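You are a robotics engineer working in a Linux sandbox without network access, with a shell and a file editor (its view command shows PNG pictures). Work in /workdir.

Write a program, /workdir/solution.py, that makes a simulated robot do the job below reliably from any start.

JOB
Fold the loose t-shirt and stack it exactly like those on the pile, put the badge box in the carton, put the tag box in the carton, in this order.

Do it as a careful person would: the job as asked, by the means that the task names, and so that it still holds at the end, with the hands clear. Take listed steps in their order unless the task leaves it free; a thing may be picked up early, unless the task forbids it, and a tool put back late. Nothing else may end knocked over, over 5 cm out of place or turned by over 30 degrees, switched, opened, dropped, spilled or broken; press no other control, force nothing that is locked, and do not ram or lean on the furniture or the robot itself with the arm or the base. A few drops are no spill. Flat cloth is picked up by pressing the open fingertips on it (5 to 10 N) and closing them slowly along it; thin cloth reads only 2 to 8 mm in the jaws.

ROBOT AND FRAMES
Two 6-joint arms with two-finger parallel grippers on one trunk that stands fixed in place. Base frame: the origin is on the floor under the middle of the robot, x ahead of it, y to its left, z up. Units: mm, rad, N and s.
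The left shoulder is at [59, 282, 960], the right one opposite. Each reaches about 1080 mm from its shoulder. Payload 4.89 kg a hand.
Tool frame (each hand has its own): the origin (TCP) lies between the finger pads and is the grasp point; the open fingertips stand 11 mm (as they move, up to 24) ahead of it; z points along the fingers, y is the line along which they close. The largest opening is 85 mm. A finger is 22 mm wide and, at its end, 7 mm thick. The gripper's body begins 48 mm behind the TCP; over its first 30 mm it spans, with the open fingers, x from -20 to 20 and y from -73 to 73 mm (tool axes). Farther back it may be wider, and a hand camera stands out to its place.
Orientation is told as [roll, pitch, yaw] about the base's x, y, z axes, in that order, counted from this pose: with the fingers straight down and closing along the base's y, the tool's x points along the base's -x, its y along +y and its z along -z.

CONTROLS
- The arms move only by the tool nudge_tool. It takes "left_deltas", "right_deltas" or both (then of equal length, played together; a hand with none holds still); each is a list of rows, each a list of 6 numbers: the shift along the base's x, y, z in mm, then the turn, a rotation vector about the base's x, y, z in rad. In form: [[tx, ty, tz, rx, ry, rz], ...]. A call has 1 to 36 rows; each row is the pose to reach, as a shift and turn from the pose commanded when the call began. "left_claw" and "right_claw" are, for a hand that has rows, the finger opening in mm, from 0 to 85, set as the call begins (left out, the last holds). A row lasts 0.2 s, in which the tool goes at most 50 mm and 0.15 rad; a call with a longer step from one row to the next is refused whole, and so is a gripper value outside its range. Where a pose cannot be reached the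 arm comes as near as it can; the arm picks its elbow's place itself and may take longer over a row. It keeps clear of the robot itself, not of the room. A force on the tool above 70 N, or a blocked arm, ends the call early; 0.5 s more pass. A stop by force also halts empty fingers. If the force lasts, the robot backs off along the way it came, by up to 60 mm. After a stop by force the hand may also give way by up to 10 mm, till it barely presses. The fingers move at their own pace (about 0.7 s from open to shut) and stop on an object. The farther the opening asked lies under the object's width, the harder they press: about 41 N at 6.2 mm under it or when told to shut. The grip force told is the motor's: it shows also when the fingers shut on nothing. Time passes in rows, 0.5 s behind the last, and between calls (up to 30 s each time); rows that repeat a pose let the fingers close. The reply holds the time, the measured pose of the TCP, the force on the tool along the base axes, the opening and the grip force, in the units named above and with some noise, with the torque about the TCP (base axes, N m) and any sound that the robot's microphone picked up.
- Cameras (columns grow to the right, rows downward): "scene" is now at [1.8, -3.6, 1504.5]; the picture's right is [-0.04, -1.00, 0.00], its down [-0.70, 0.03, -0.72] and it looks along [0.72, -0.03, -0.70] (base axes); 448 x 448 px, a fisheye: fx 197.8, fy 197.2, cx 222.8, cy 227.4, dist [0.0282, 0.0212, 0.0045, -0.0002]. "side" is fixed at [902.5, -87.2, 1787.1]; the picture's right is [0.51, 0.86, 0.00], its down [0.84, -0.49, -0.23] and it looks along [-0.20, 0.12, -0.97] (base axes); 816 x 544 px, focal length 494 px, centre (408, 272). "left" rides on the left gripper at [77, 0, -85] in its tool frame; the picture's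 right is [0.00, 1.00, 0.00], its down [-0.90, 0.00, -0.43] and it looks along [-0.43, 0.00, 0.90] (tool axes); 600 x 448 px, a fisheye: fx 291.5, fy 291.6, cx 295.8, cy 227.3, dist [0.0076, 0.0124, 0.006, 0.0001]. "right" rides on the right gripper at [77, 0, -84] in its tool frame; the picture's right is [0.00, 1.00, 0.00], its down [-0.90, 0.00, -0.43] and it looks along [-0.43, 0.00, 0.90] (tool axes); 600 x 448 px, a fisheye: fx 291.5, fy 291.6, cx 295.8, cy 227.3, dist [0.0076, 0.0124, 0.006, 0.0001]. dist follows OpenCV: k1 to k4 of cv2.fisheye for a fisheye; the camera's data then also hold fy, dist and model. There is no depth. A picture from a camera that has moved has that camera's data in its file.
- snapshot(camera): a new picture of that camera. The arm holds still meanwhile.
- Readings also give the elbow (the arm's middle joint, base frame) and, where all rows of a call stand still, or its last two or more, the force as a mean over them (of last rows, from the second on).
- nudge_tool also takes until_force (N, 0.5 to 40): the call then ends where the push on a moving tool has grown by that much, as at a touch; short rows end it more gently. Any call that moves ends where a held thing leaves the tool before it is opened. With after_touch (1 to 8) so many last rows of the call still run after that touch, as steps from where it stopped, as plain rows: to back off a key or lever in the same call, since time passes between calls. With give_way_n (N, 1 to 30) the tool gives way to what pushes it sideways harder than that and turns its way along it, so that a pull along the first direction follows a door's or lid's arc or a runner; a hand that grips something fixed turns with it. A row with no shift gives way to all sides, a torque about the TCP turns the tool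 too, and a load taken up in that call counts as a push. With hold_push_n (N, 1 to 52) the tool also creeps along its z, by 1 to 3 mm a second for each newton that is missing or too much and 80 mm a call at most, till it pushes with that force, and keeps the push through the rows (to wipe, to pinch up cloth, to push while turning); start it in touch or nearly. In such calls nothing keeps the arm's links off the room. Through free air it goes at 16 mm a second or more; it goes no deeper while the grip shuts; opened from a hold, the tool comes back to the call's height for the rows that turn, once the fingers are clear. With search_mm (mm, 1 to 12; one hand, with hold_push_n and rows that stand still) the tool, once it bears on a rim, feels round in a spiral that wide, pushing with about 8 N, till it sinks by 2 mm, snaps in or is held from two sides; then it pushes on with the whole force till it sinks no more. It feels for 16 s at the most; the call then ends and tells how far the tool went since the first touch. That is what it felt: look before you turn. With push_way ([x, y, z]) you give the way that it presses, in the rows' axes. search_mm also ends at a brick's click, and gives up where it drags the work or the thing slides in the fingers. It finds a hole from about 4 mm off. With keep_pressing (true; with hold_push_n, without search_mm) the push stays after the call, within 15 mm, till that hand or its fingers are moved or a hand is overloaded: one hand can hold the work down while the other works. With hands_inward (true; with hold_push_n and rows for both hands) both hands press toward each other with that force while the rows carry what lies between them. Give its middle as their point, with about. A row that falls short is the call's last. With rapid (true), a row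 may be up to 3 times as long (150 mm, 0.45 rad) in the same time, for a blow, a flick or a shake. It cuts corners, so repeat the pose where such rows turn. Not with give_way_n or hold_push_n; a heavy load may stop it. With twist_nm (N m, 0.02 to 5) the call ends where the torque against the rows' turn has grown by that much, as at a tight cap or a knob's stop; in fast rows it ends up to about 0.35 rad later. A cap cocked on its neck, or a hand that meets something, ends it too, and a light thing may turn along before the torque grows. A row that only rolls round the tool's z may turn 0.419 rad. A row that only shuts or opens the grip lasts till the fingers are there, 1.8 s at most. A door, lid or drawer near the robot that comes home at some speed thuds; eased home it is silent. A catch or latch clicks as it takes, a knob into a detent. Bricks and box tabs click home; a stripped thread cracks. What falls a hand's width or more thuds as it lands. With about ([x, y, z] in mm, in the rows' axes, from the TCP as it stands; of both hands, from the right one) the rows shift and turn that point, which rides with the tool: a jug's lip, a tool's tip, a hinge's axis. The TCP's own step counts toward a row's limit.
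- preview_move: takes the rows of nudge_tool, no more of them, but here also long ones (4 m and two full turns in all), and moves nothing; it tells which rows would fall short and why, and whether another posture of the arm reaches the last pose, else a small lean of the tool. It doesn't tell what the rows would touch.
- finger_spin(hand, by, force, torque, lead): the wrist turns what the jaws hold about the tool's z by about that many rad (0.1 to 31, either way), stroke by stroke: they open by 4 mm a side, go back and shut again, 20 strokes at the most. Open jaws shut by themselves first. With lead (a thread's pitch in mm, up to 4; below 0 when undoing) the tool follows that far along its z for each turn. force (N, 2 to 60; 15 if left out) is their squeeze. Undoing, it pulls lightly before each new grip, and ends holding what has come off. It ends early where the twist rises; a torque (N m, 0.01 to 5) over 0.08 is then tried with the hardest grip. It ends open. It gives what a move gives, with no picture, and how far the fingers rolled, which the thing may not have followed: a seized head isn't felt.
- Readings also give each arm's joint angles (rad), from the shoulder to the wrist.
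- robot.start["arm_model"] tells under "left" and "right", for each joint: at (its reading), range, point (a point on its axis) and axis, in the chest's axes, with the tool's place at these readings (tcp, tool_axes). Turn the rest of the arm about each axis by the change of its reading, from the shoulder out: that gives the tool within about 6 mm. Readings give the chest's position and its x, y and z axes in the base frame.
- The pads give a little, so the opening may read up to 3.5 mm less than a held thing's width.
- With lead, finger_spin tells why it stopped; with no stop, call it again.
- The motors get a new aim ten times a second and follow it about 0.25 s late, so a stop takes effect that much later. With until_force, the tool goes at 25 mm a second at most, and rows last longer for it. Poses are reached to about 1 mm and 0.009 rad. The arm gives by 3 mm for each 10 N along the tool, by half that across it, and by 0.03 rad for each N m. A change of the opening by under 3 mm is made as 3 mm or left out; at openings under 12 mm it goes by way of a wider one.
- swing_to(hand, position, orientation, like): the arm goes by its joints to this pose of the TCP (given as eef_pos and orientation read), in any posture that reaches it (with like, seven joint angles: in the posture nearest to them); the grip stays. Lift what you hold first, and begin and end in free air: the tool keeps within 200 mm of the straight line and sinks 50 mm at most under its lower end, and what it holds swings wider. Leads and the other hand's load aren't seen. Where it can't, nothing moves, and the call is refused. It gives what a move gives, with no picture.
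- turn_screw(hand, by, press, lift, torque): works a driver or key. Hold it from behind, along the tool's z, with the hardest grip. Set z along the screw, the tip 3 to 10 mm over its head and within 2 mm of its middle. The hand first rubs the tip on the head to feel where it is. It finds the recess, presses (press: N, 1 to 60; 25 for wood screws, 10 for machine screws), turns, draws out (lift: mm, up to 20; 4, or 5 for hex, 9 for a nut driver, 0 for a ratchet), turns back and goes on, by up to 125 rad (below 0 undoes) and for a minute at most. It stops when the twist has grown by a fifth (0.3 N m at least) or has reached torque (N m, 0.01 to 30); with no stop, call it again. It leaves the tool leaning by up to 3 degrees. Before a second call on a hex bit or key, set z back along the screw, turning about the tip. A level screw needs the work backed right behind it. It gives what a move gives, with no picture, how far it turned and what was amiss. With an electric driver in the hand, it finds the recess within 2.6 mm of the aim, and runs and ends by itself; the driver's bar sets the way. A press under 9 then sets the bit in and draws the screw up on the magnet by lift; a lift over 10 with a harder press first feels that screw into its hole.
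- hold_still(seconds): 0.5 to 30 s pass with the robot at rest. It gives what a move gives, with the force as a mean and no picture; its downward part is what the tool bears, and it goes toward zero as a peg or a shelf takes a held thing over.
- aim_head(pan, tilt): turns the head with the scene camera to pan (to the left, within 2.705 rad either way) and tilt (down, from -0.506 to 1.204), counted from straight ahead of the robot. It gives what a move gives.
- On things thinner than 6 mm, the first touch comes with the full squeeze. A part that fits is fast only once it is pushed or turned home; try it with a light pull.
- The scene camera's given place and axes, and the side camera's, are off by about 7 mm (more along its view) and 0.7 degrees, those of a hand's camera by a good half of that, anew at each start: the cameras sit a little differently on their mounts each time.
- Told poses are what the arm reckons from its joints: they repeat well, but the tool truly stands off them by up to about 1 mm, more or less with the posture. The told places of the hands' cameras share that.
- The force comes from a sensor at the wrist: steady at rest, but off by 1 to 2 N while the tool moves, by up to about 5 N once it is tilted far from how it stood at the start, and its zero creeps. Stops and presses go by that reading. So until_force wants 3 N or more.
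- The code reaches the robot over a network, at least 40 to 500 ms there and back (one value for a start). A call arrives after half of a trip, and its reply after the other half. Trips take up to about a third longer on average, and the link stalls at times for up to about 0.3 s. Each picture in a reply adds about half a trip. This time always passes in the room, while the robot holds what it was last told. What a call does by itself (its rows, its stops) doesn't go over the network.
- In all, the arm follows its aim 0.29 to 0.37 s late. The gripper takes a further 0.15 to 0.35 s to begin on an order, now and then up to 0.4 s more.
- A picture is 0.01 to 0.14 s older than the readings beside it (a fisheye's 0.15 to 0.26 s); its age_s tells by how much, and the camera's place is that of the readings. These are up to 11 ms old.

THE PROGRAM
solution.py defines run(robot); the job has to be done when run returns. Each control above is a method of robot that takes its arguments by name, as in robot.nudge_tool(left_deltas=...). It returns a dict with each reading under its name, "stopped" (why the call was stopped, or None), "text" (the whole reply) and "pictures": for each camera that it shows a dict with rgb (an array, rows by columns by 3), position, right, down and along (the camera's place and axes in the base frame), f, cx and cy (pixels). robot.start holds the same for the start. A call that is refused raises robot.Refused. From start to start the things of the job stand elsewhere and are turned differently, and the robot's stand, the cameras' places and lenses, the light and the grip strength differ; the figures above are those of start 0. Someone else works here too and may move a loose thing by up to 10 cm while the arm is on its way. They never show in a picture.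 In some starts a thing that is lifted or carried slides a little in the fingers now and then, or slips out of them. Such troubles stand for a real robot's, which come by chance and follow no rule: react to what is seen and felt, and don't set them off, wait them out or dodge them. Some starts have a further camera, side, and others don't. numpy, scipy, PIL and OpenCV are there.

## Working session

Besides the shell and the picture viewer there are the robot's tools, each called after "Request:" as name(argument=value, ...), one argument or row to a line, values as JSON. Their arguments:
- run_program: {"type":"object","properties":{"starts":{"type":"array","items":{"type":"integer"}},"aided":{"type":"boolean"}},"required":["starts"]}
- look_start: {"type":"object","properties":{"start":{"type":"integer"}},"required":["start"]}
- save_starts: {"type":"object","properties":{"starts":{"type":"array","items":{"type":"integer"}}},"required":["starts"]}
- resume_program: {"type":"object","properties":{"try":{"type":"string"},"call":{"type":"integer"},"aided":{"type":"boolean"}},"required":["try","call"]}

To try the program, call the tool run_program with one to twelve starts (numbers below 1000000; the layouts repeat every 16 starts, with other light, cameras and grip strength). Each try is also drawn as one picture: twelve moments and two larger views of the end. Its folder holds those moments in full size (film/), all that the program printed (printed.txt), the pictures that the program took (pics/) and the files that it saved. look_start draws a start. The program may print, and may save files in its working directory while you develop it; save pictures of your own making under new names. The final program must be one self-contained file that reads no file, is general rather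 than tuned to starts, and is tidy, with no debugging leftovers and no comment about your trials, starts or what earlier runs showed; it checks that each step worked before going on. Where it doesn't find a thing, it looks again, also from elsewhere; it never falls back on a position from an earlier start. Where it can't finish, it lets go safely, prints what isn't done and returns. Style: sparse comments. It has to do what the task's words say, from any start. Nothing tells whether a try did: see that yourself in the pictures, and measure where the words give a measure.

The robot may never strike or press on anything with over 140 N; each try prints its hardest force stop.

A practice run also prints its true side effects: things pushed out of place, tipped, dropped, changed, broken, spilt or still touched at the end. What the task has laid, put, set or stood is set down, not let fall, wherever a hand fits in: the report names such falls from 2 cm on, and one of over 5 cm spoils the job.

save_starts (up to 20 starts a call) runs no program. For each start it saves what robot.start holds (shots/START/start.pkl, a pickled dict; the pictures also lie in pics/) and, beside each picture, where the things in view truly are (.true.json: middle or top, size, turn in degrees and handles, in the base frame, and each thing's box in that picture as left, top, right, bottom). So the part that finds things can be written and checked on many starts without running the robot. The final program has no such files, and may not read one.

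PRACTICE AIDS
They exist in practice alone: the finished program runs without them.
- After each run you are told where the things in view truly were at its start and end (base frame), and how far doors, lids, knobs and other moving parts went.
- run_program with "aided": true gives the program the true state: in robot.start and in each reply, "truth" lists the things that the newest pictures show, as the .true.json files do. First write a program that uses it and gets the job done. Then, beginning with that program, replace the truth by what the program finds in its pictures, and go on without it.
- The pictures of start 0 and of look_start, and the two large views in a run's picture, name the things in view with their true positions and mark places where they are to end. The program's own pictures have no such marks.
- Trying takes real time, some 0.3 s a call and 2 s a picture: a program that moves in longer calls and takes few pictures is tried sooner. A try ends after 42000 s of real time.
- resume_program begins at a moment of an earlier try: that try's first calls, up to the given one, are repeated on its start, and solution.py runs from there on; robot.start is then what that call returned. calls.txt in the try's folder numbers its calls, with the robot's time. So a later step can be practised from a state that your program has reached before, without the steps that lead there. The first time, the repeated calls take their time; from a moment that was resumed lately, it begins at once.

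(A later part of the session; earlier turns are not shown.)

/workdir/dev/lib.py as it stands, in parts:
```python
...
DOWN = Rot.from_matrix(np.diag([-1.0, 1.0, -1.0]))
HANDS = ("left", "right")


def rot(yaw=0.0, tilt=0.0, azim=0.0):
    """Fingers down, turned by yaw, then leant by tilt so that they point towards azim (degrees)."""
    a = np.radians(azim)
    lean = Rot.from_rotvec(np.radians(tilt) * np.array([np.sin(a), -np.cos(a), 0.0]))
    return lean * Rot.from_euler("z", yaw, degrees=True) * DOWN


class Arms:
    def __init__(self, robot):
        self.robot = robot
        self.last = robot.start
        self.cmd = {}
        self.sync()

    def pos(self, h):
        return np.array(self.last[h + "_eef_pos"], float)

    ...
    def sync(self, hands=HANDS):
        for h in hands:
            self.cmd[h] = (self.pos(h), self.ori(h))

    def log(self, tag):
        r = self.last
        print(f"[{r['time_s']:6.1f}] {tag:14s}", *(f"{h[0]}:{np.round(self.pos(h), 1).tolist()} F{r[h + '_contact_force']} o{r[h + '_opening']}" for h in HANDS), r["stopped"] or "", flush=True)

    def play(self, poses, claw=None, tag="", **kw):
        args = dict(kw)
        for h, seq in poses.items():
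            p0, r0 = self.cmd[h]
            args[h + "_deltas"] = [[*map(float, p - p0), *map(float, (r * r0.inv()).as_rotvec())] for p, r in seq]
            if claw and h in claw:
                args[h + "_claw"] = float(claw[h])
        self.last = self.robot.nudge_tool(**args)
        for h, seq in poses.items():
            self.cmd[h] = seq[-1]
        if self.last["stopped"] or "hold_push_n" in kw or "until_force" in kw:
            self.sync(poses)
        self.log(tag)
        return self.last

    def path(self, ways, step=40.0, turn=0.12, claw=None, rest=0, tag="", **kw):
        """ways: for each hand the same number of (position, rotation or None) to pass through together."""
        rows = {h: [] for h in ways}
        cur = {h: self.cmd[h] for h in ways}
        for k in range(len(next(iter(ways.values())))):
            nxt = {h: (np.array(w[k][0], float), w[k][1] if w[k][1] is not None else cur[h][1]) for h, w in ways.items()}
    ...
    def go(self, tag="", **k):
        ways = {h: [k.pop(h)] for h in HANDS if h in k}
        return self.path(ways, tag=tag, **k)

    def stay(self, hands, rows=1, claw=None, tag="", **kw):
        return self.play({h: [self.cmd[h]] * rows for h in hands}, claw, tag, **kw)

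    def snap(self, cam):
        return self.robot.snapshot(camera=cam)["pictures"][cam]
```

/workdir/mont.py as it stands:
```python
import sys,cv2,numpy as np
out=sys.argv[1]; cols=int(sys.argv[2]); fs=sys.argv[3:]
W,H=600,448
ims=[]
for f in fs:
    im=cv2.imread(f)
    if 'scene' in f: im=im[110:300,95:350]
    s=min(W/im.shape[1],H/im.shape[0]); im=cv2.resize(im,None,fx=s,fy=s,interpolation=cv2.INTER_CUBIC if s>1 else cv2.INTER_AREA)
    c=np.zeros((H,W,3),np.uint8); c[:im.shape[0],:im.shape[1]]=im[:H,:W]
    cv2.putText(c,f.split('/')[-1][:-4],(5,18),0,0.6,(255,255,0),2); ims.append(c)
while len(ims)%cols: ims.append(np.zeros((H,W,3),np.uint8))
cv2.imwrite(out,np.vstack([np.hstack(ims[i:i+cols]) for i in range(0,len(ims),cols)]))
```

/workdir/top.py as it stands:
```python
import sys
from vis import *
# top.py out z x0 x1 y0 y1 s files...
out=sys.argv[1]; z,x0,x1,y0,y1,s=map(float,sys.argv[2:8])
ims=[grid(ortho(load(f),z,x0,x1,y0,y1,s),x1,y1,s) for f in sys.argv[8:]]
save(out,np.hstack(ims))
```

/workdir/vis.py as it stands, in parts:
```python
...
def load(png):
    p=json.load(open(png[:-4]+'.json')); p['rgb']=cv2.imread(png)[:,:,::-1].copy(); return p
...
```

View /tmp/a.png

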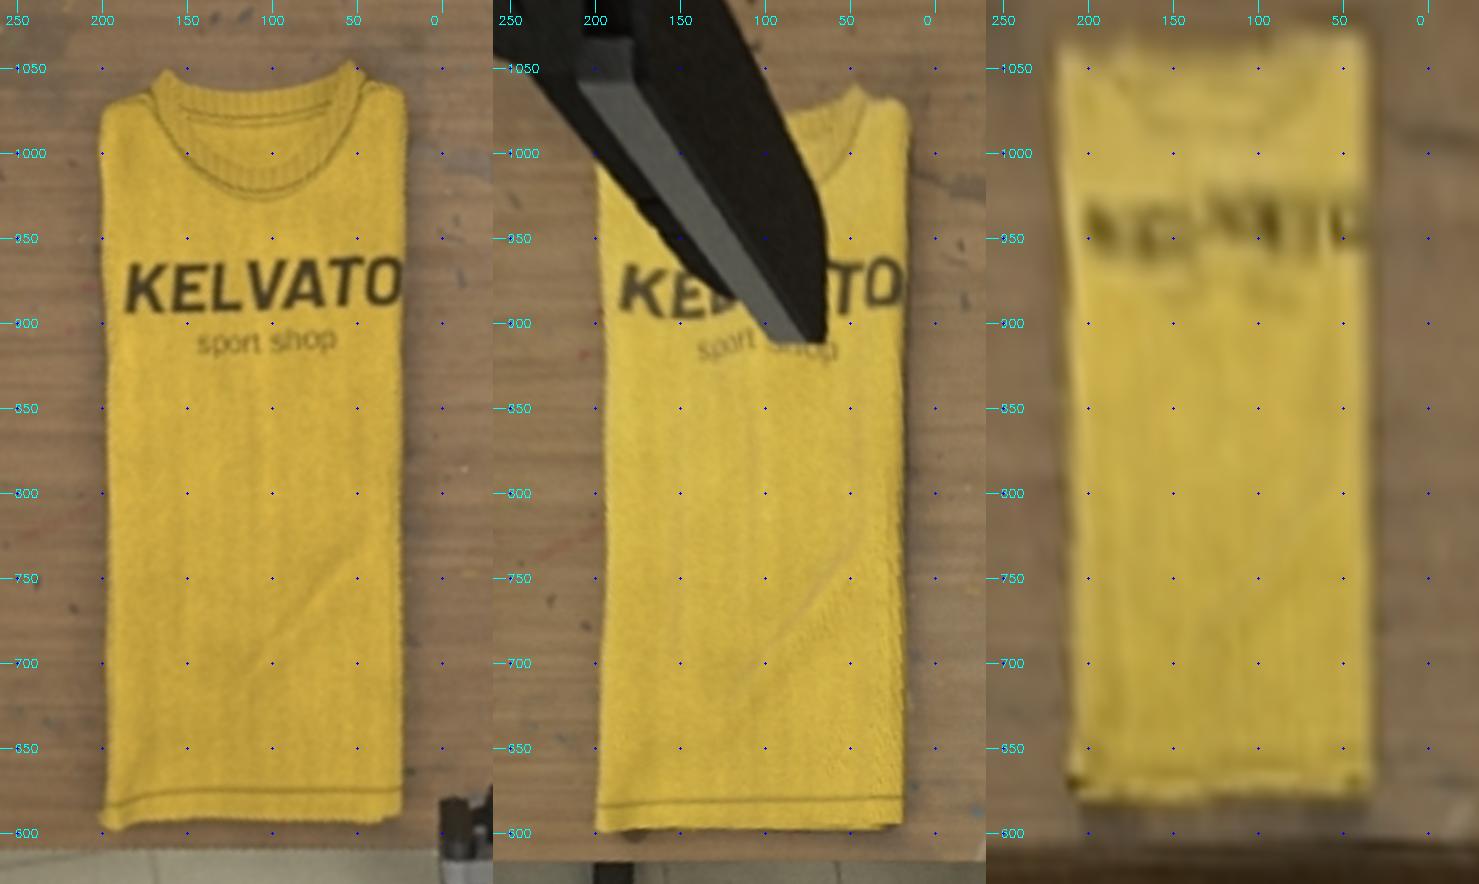

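```bash
cd /workdir; tail -5 runs/003_start0/calls.txt; cat > dev/e3.py <<'E'

def run(robot):
    A = Arms(robot)
    t0 = time.time()
    R = rot(-90)
    A.go(left=([819, 110, 800], R), right=([620, -150, 960], rot(60, 45, 55)), claw={"left": 60}, step=48, turn=0.145, tag="over")
    A.go(left=([819, 110, 778], R), step=20, tag="near")
    A.go(left=([819, 110, 755], R), until_force=4, step=5, tag="touch")
    print("real", time.time() - t0)
    A.stay(["left"], 2, claw={"left": 30}, hold_push_n=8, tag="close")
    A.stay(["left"], 2, claw={"left": 0}, hold_push_n=8, tag="close")
    print("real", time.time() - t0)
    A.snap("left"); A.snap("right")
    A.go(left=([819, 110, 880], R), step=25, tag="lift")
    A.snap("left"); A.snap("right")
    A.go(left=([819, 110, 1040], R), step=30, rest=2, tag="lift")
    A.snap("left"); A.snap("right"); A.snap("side"); A.snap("scene")
    print("real", time.time() - t0)
    c = np.array([769, 498, 787.0]); az = -14
    u = np.array([np.cos(np.radians(az)), np.sin(np.radians(az)), 0]); Z = np.array([0, 0, 1.0])
    A.go(left=(c + 125 * u + 255 * Z, rot(az - 90)), step=35, rest=3, tag="carry")
    A.snap("left"); A.snap("right"); A.snap("side"); A.snap("scene")
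    A.path({"left": [(c + 115 * u + 228 * Z, rot(az - 90)), (c + 5 * u + 125 * Z, rot(az - 90, 25, az)), (c - 100 * u + 30 * Z, rot(az - 90, 50, az))]}, step=20, tag="lay")
    A.snap("left"); A.snap("right"); A.snap("side")
    A.stay(["left"], 1, claw={"left": 25}, tag="open")
    A.path({"left": [(c - 135 * u + 45 * Z, None), (c - 160 * u + 100 * Z, None)]}, step=20, tag="off")
    A.go(left=(c - 60 * u + 300 * Z, rot(az)), step=48, turn=0.145, claw={"left": 85}, tag="away")
    A.snap("left"); A.snap("right"); A.snap("side")
    print("real", time.time() - t0)
E
cat dev/lib.py dev/e3.py > solution.py
```

```text
32 40.8 s nudge_tool
33 40.9 s snapshot
34 41.1 s snapshot
35 41.2 s snapshot
36 41.4 s snapshot
```

```bash
cd /workdir; sed -i 's/rot(60, 45, 55)/rot(55, 65, 55)/' dev/e3.py; cat dev/lib.py dev/e3.py > solution.py
```

```text
(no output)
```

Request:
resume_program(
  try="003_start0",
  call=32,
  aided=true,
)

```text
start 0: the program ran to its end; ended at 76 s after 30 calls; force stops 0; side effects: none; picture: runs/004_start0/film.png
truly, at the start (base frame, mm): yellow t-shirt middle [841.0, 99.0, 747.0], its own corners (two of the hem, then the upper outer ends) [[610.0, 265.0, 747.0], [610.0, -68.0, 747.0], [956.0, -154.0, 748.0], [956.0, 351.0, 748.0]], the middle of its top edge [1044.0, 99.0, 747.0], 100% lying open; badge box middle [781.0, -135.0, 758.0], turned -101.0 degrees; order carton top [955.0, -259.0, 749.0], turned -74.0 degrees; tag box middle [714.0, 332.0, 758.0], turned -65.0 degrees; folded yellow t-shirt middle [769.0, 498.0, 776.0], turned -104.0 degrees; folded yellow t-shirt middle [767.0, 500.0, 755.0], turned -107.0 degrees
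truly, at the end (base frame, mm): yellow t-shirt middle [778.0, 497.0, 807.0], its own corners (two of the hem, then the upper outer ends) [[872.0, 554.0, 791.0], [833.0, 490.0, 802.0], [817.0, 525.0, 801.0], [849.0, 489.0, 795.0]], the middle of its top edge [871.0, 459.0, 804.0], 25% lying open; badge box middle [781.0, -135.0, 758.0], turned -101.0 degrees; order carton top [955.0, -259.0, 749.0], turned -74.0 degrees; tag box middle [714.0, 332.0, 758.0], turned -65.0 degrees; folded yellow t-shirt middle [769.0, 498.0, 776.0], turned -104.0 degrees; folded yellow t-shirt middle [767.0, 500.0, 755.0], turned -107.0 degrees; carton middle [955.0, -259.0, 767.0], turned -74.0 degrees
[  44.6] over           l:[818.7, 111.1, 799.9] F[0.3, 0.1, 0.4] o60.2 r:[620.3, -150.4, 959.9] F[1.4, 0.2, -0.1] o84.8 
[  46.6] near           l:[818.8, 110.3, 778.3] F[0.6, 0.2, 0.1] o60.2 r:[620.3, -150.4, 959.9] F[1.4, 0.1, -0.2] o84.8 
[  48.1] touch          l:[819.3, 110.1, 767.7] F[-0.2, -0.4, 2.3] o60.2 r:[620.2, -150.5, 959.9] F[1.5, 0.3, 0.0] o84.8 stopped in row 4 (left hand): the force on the tool changed by as much as was asked; the commanded pose now lies on the row's line, as far along as the tool got
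real 61.226621866226196
[  51.0] close          l:[819.5, 109.6, 771.8] F[0.7, 0.6, 7.6] o29.1 r:[620.1, -150.5, 960.0] F[1.2, 0.3, -0.3] o84.8 
[  54.1] close          l:[819.2, 109.5, 772.6] F[0.8, -1.5, 7.5] o4.5 r:[620.1, -150.6, 960.0] F[1.6, 0.5, 0.0] o84.8 
real 203.0594494342804
[  56.2] lift           l:[818.6, 110.1, 875.8] F[0.5, -0.1, -1.1] o4.5 r:[620.3, -150.4, 959.9] F[1.7, -0.3, -0.2] o84.8 
[  58.9] lift           l:[818.8, 110.0, 1035.9] F[-0.4, -0.9, -1.6] o4.5 r:[620.3, -150.5, 959.9] F[1.4, 0.1, -0.3] o84.8 
real 327.5810272693634
[  63.1] carry          l:[889.8, 468.6, 1037.5] F[0.4, -1.0, -1.4] o4.5 r:[620.3, -150.4, 959.9] F[1.5, 0.1, -0.2] o84.8 
[  68.1] lay            l:[672.3, 522.4, 812.7] F[2.8, -0.3, -0.3] o3.8 r:[620.3, -150.4, 959.9] F[0.9, 0.1, -0.4] o84.8 
[  70.0] open           l:[671.8, 522.9, 813.3] F[1.5, -0.5, 2.6] o25.0 r:[620.2, -150.5, 959.9] F[1.2, 0.0, -0.8] o84.8 
[  71.9] off            l:[613.4, 536.7, 882.4] F[2.1, 0.0, -0.9] o25.3 r:[620.3, -150.4, 959.9] F[1.5, -0.2, -0.8] o84.8 
[  75.3] away           l:[710.4, 512.5, 1082.8] F[-0.6, -0.4, -0.6] o85.1 r:[620.4, -150.5, 959.9] F[1.5, 0.3, -0.6] o84.8 
real 619.4587717056274
```

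```bash
cd /workdir/runs/004_start0/pics; ls *.png
```

```text
048_left.png
049_right.png
052_left.png
053_right.png
055_left.png
056_right.png
057_side.png
058_scene.png
060_left.png
061_right.png
062_side.png
063_scene.png
065_left.png
066_right.png
067_side.png
073_left.png
074_right.png
075_side.png
```

```bash
cd /workdir/runs/004_start0/pics; python3 /workdir/mont.py /tmp/m.png 3 048_left.png 053_right.png 056_right.png 055_left.png 061_right.png 065_left.png 066_right.png 073_left.png 075_side.png
```

```text
(no output)
```

View /tmp/m.png

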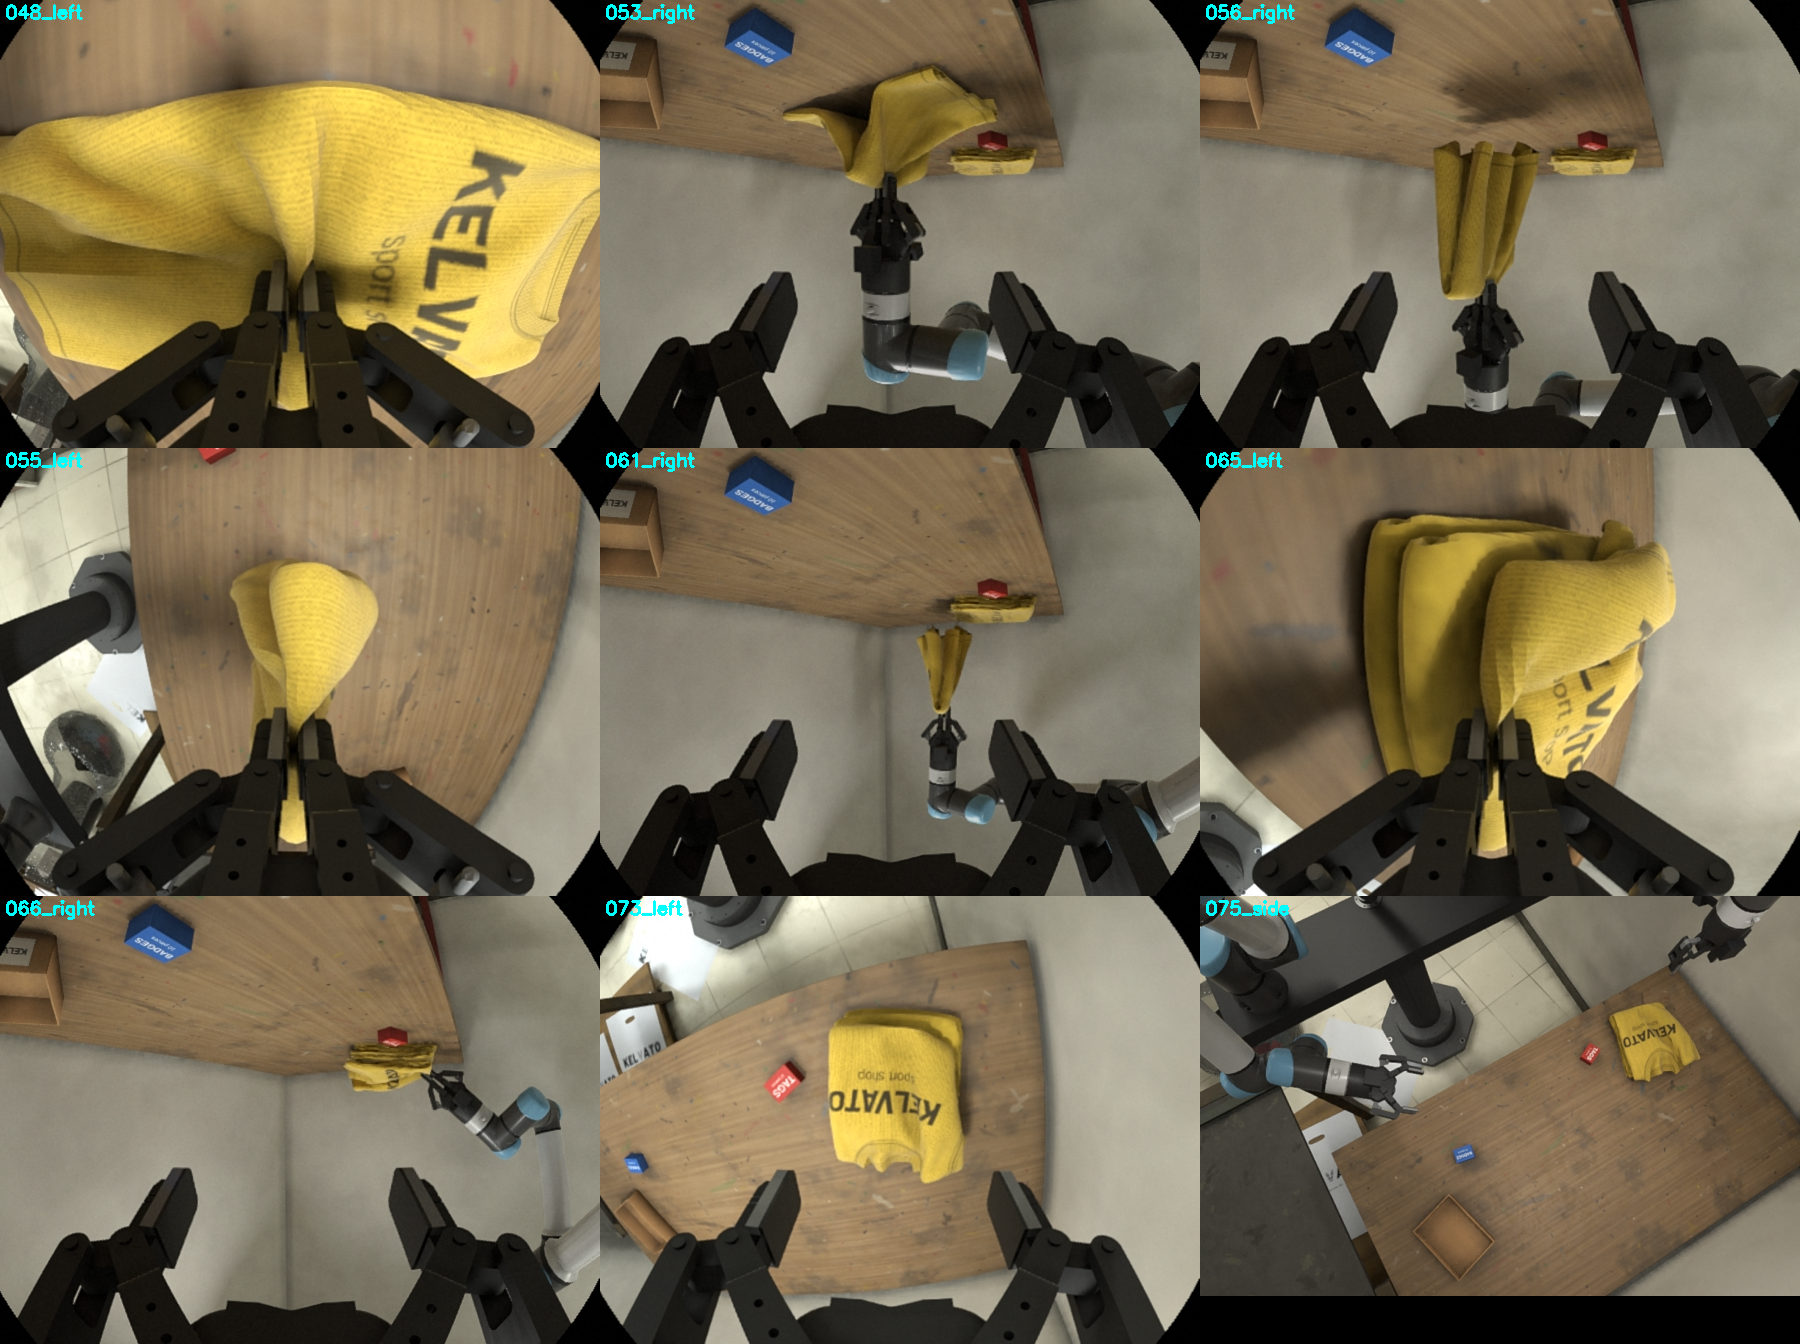

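```bash
cd /workdir; P=runs/004_start0/pics; python3 top.py /tmp/a.png 810 620 930 360 640 2 $P/073_left.png $P/075_side.png;  python3 top.py /tmp/b.png 785 620 930 360 640 2 runs/003_start0/pics/042_left.png; python3 -c "
import cv2,numpy as np
a=np.hstack([cv2.imread('/tmp/a.png'),cv2.imread('/tmp/b.png')])
b=cv2.imread('$P/074_right.png')[130:230,320:460]; c=cv2.imread('$P/056_right.png')[110:330,200:480]
b=cv2.resize(b,(840,600),interpolation=cv2.INTER_CUBIC)[::-1,::-1]; c=cv2.resize(c,(840,600),interpolation=cv2.INTER_CUBIC)[::-1,::-1]
cv2.imwrite('/tmp/a.png',np.vstack([a,np.hstack([b,c])]))"
```

```text
(no output)
```

View /tmp/a.png

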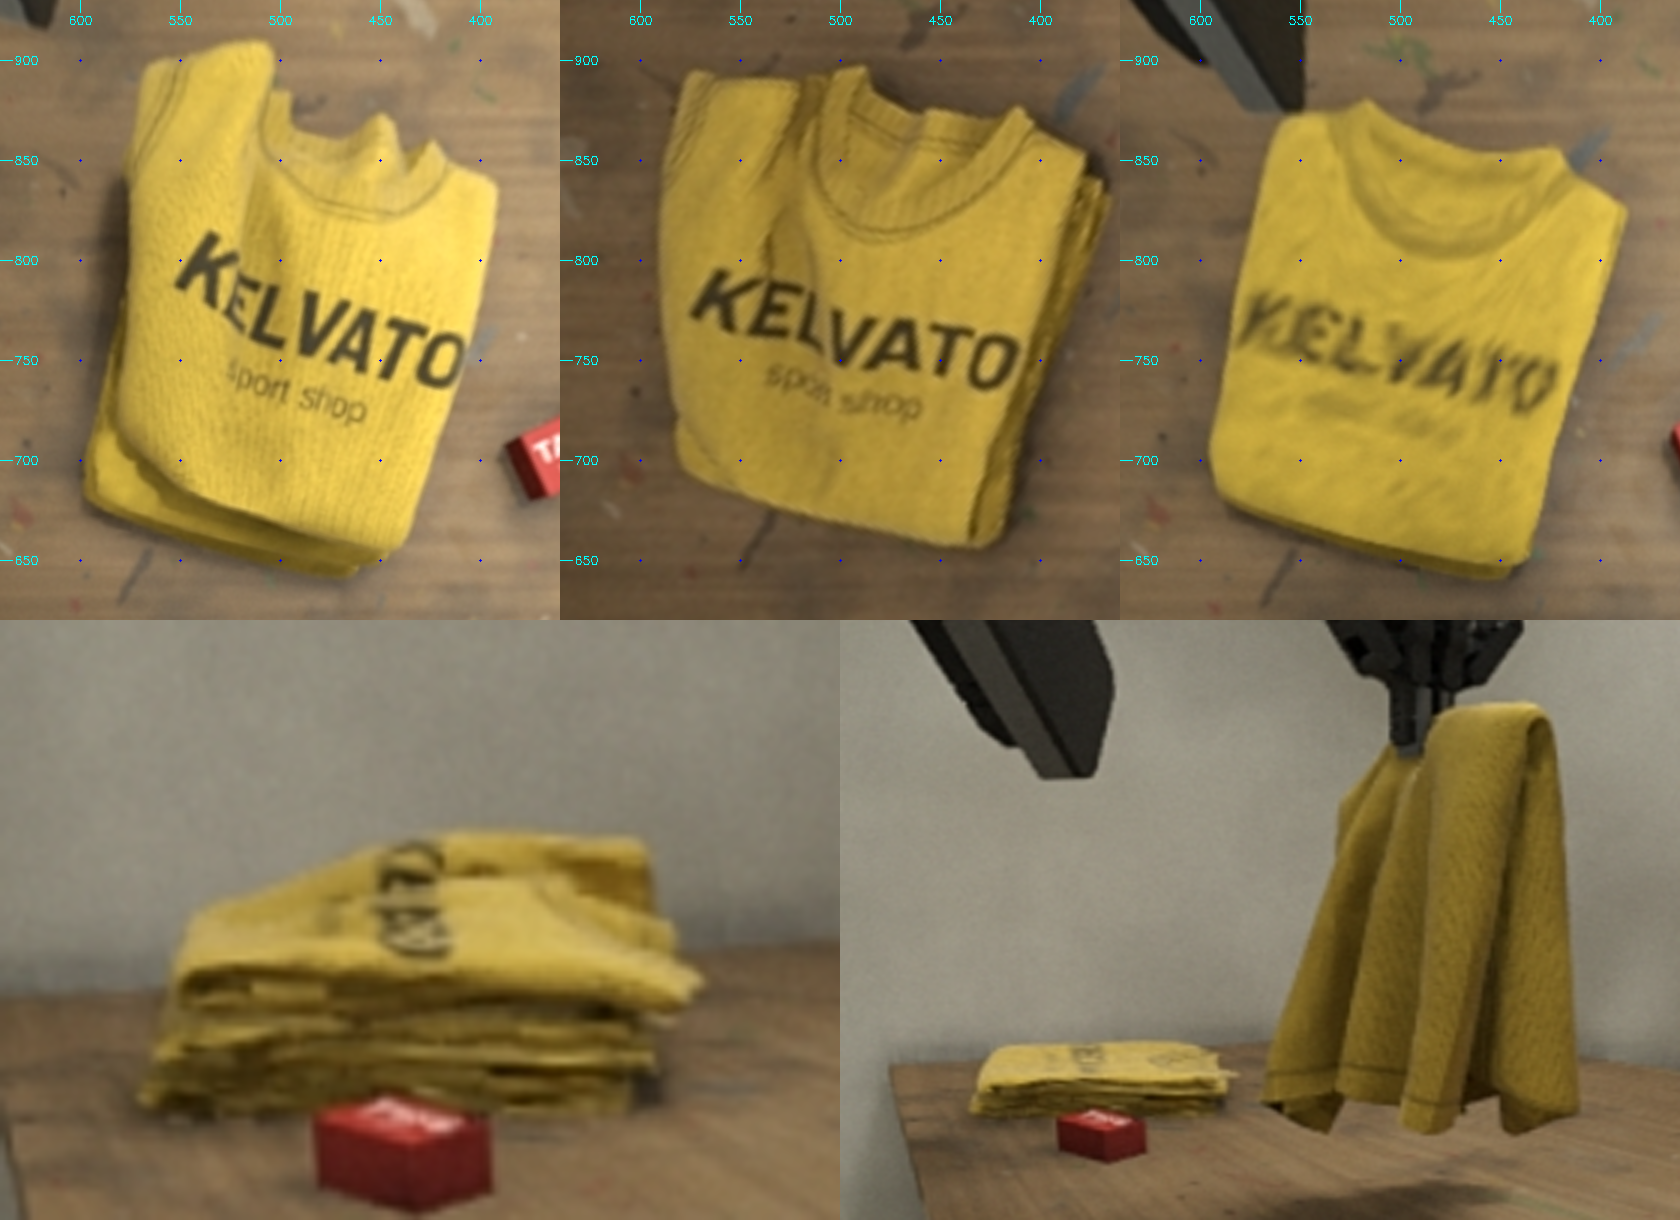

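```bash
cd /workdir; cat > dev/e4.py <<'E'

def run(robot):
    A = Arms(robot)
    t0 = time.time()
    c, d = 110, 68
    def both(pts, **k):
        A.path({"left": [([x, c + d, 745 + h], rot(-90, t)) for x, h, t in pts], "right": [([x, c - d, 745 + h], rot(90, t)) for x, h, t in pts]}, **k)
    both([(819, 90, 0), (819, 36, 0)], claw={"left": 40, "right": 40}, step=48, turn=0.145, tag="over")
    A.go(left=([819, c + d, 760], None), until_force=4, step=5, tag="touch")
    A.go(right=([819, c - d, 760], None), until_force=4, step=5, tag="touch")
    print("real", time.time() - t0)
    A.stay(HANDS, 2, claw={"left": 0, "right": 0}, hold_push_n=8, tag="close")
    print("real", time.time() - t0)
    A.snap("left"); A.snap("right")
    both([(819, 265, 0), (800, 265, 0)], step=30, rest=1, tag="lift")
    A.snap("left"); A.snap("right"); A.snap("scene")
    print("real", time.time() - t0)
    both([(790, 235, 0), (675, 130, 35), (570, 35, 68), (555, 22, 72)], step=22, tag="lay")
    A.snap("left"); A.snap("right"); A.snap("side")
    print("real", time.time() - t0)
    A.stay(HANDS, 1, claw={"left": 35, "right": 35}, tag="open")
    A.path({"right": [([500, c - d, 780], None), ([520, -120, 860], rot(45, 70, 45))]}, step=40, tag="off")
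    A.snap("left"); A.snap("right"); A.snap("side")
    print("real", time.time() - t0)
E
cat dev/lib.py dev/e4.py > solution.py
```

```text
(no output)
```

Request:
resume_program(
  try="003_start0",
  call=32,
  aided=true,
)

```text
start 0: the program ran to its end; ended at 67 s after 19 calls; force stops 1, the hardest at 98 N; side effects: order tee is still touched; picture: runs/005_start0/film.png
truly, at the start (base frame, mm): yellow t-shirt middle [841.0, 99.0, 747.0], its own corners (two of the hem, then the upper outer ends) [[610.0, 265.0, 747.0], [610.0, -68.0, 747.0], [956.0, -154.0, 748.0], [956.0, 351.0, 748.0]], the middle of its top edge [1044.0, 99.0, 747.0], 100% lying open; badge box middle [781.0, -135.0, 758.0], turned -101.0 degrees; order carton top [955.0, -259.0, 749.0], turned -74.0 degrees; tag box middle [714.0, 332.0, 758.0], turned -65.0 degrees; folded yellow t-shirt middle [769.0, 498.0, 776.0], turned -104.0 degrees; folded yellow t-shirt middle [767.0, 500.0, 755.0], turned -107.0 degrees
truly, at the end (base frame, mm): yellow t-shirt middle [696.0, 101.0, 758.0], its own corners (two of the hem, then the upper outer ends) [[786.0, 215.0, 769.0], [763.0, 27.0, 746.0], [795.0, 20.0, 746.0], [733.0, 85.0, 754.0]], the middle of its top edge [791.0, 129.0, 750.0], 33% lying open; badge box middle [781.0, -135.0, 758.0], turned -101.0 degrees; order carton top [955.0, -259.0, 749.0], turned -74.0 degrees; tag box middle [714.0, 332.0, 758.0], turned -65.0 degrees; folded yellow t-shirt middle [769.0, 498.0, 776.0], turned -104.0 degrees; folded yellow t-shirt middle [767.0, 500.0, 755.0], turned -107.0 degrees
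[  44.1] over           l:[818.8, 177.7, 780.8] F[0.4, -0.3, 0.7] o40.0 r:[819.2, 42.0, 781.1] F[-0.1, 0.2, 0.5] o40.3 
[  45.6] touch          l:[819.2, 178.0, 773.2] F[1.1, -0.4, 1.7] o40.0 r:[819.1, 41.9, 780.8] F[0.0, 0.2, 0.6] o40.3 stopped in row 4 (left hand): the force on the tool changed by as much as was asked; the commanded pose now lies on the row's line, as far along as the tool got
[  47.2] touch          l:[819.1, 177.9, 773.5] F[0.9, -0.5, 1.1] o40.0 r:[819.2, 41.9, 771.5] F[-0.6, 0.0, 2.3] o40.3 stopped in row 5 (right hand): the force on the tool changed by as much as was asked; the commanded pose now lies on the row's line, as far along as the tool got
real 112.46614813804626
[  53.1] close          l:[819.5, 177.7, 773.8] F[1.0, -0.3, 8.1] o5.1 r:[819.8, 42.6, 772.3] F[-1.8, -0.6, 8.8] o3.5 
real 461.4563777446747
[  55.7] lift           l:[818.0, 177.7, 1006.0] F[0.3, -1.6, -0.7] o4.5 r:[817.1, 40.9, 976.1] F[-0.5, 1.5, 0.2] o3.5 
real 714.5419478416443
[  60.7] lay            l:[576.6, 178.3, 769.9] F[5.3, -1.8, -1.3] o3.5 r:[585.9, 39.2, 762.6] F[2.7, 0.7, 0.7] o2.9 stopped in row 18 (right hand): the force on the tool passed its limit at 98 N (the readings are from after the stop); the commanded pose is now the measured one
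real 1022.5727250576019
[  62.7] open           l:[577.2, 178.7, 770.1] F[5.1, -0.2, 1.7] o35.2 r:[587.0, 39.7, 764.8] F[4.3, -0.4, 6.5] o35.8 
[  66.7] off            l:[576.8, 178.8, 769.9] F[3.8, 0.6, 1.5] o35.2 r:[521.0, -119.3, 858.9] F[1.4, -0.2, -1.0] o34.9 
real 1210.780905008316
```

```bash
cd /workdir/runs/005_start0/pics; ls *.png; python3 /workdir/mont.py /tmp/m.png 4 *.png
```

```text
046_left.png
047_right.png
049_left.png
050_right.png
051_scene.png
053_left.png
054_right.png
055_side.png
059_left.png
060_right.png
061_side.png
```

View /tmp/m.png

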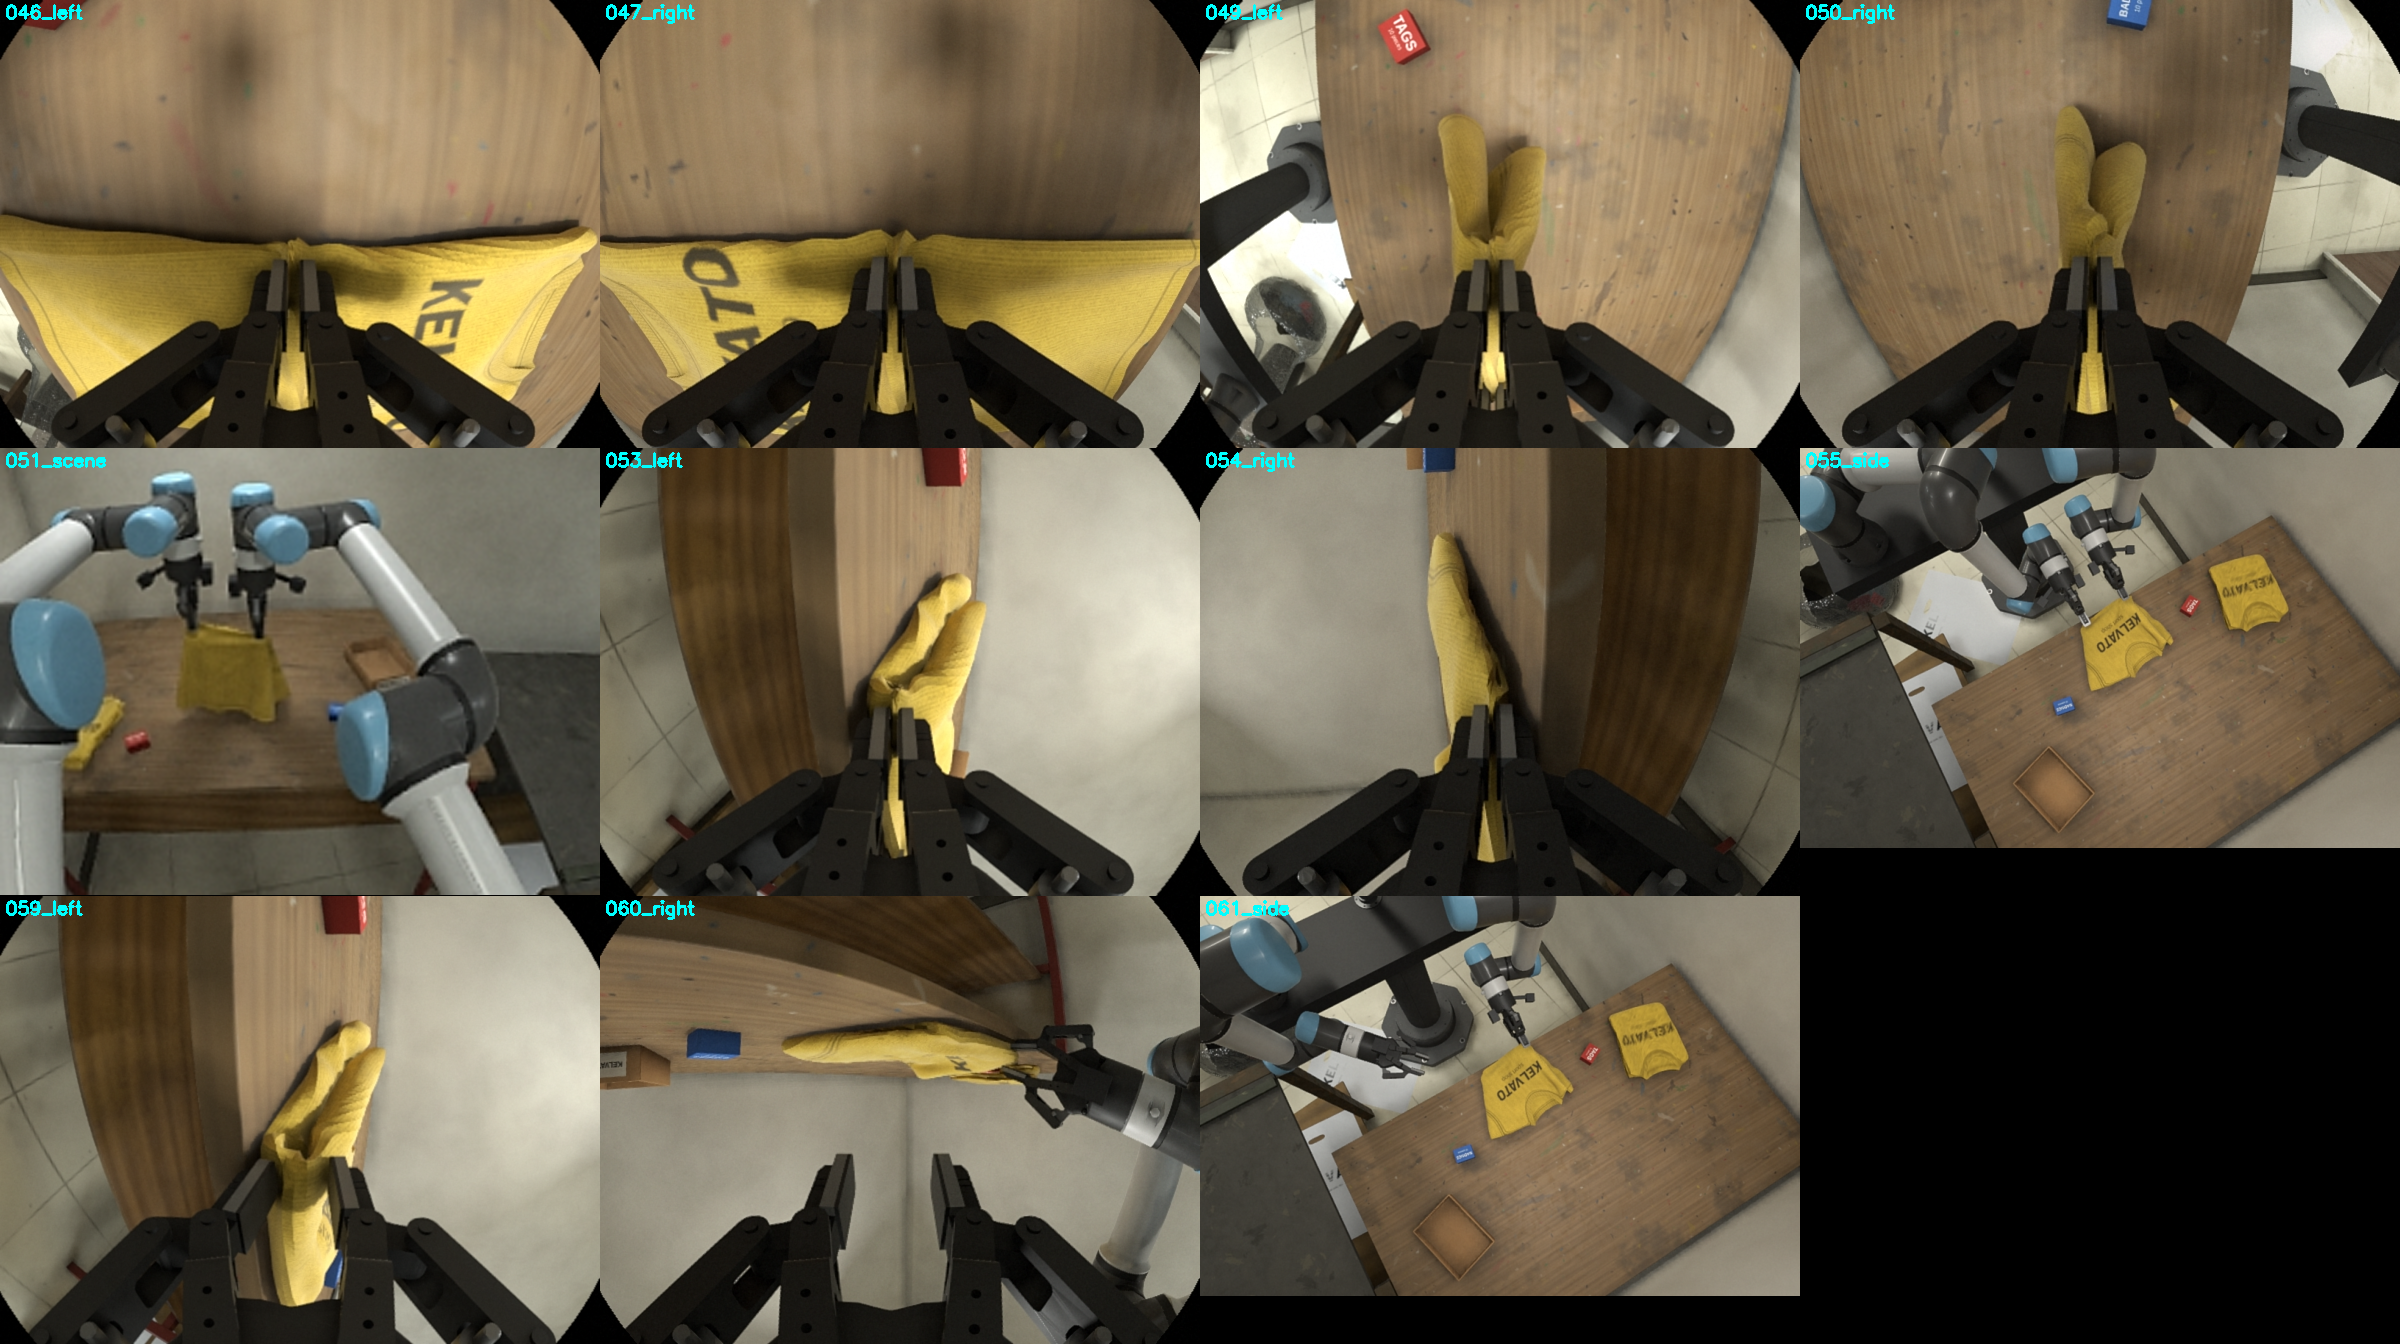

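```bash
cd /workdir
python3 - <<'E'
import re
s=open('/workdir/dev/lib.py').read()
s=s.replace('''    def pos(self, h):''','''    def slack(self, h, p, r):
        """How many mm the arm is short of being stretched out at this pose."""
        pts = np.array(self.model[h]["point"])
        side = 1.0 if h == "left" else -1.0
        axis = np.array(self.model[h]["axis"][1])
        offset = abs((pts[5] - pts[0]) @ axis)
        flat = lambda v: np.linalg.norm(v - (v @ axis) * axis)
        span = flat(pts[3] - pts[1]) + flat(pts[4] - pts[3])
        z = r.apply([0, 0, 1.0])
        w = np.asarray(p, float) - 242.0 * z - self.chest - pts[0]
        a = np.arctan2(w[1], w[0]) + side * np.arcsin(min(1.0, offset / np.hypot(w[0], w[1])))
        n = np.array([-np.sin(a), np.cos(a), 0.0])
        link = np.cross(z, n)
        w = w - 100.0 * link / np.linalg.norm(link)
        return span - np.linalg.norm(w - (w @ n) * n)

    def pos(self, h):''')
s=s.replace('''        self.cmd = {}
''','''        self.cmd = {}
        self.model = robot.start.get("arm_model", ARM_MODEL)
        self.chest = np.array(robot.start["chest position"], float)
''')
s=s.replace('''        self.log(tag)
        return self.last
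''','''        self.log(tag)
        for h in poses:
            miss = self.pos(h) - self.cmd[h][0]
            if np.linalg.norm(miss) > 2.5:
                print("   off by", h, np.round(miss, 1), self.last["text"].splitlines()[-1][:200])
                self.sync([h])
        return self.last
''')
import pickle
m=pickle.load(open('/workdir/shots/0/start.pkl','rb'))['arm_model']
mm={h:{k:m[h][k] for k in('point','axis')} for h in m}
s=s.replace('HANDS = ("left", "right")\n','HANDS = ("left", "right")\nARM_MODEL = %r\n'%mm)
open('/workdir/dev/lib.py','w').write(s)
E
cat > dev/reach.py <<'E'
import sys,pickle; sys.path.insert(0,'/workdir/dev')
from lib import *
class R: start=pickle.load(open('/workdir/shots/0/start.pkl','rb'))
A=Arms(R)
if __name__=='__main__':
    print(A.slack('right',[817.1,40.9,976.1],rot(90)), A.slack('left',[1007.3,194.5,772.9],rot(0,28)), 817-np.sqrt(425**2+392**2+2*425*392*np.cos(.724)))
    for p in ([1007,190,772],[1007,190,1120],[990,345,1110],[975,10,775],[1000,10,945],[1085,518,1000],[940,50,775]):
        print(p,[round(A.slack('left',p,rot(0,t))) for t in (0,10,20,30,45,60,90)])
    for p in ([620,240,1110],[620,250,772],[790,30,780],[700,30,960],[958,-259,780],[965,-290,850]):
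        print(p,[round(A.slack('right',p,rot(0,t))) for t in (0,10,20,30,45,60,90)])
E
python3 dev/reach.py
cat > dev/e5.py <<'E'

def run(robot):
    A = Arms(robot)
    print("t0", time.time())
    A.go(left=([700, 230, 1130], rot(0, 15)), right=([700, -60, 1130], rot(0, 15)), step=48, rest=1, tag="A")
    A.snap("left"); A.snap("right")
    A.go(left=([830, 500, 1060], rot(0, 5)), right=([830, -270, 1050], rot(0, 5)), step=48, rest=1, tag="B")
    A.snap("left"); A.snap("right")
    print("t1", time.time())
E
cat dev/lib.py dev/e5.py > solution.py
```

```text
-0.7502118450815942 52.15530221028985 52.86006556926873
[1007, 190, 772] [-50, -9, 27, 57, 85, 90, 33]
[1007, 190, 1120] [-137, -92, -48, -8, 45, 81, 85]
[990, 345, 1110] [-95, -49, -4, 38, 93, 130, 136]
[975, 10, 775] [-78, -40, -6, 21, 47, 50, -10]
[1000, 10, 945] [-127, -86, -48, -14, 24, 42, 11]
[1085, 518, 1000] [-146, -101, -58, -19, 27, 55, 37]
[940, 50, 775] [-30, 9, 43, 71, 97, 100, 38]
[620, 240, 1110] [-34, -3, 28, 57, 96, 121, 95]
[620, 250, 772] [52, 79, 102, 120, 135, 127, 33]
[790, 30, 780] [68, 104, 135, 161, 183, 182, 109]
[700, 30, 960] [104, 142, 178, 210, 248, 265, 223]
[958, -259, 780] [12, 54, 91, 121, 151, 157, 98]
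[965, -290, 850] [2, 45, 85, 119, 155, 168, 122]
```

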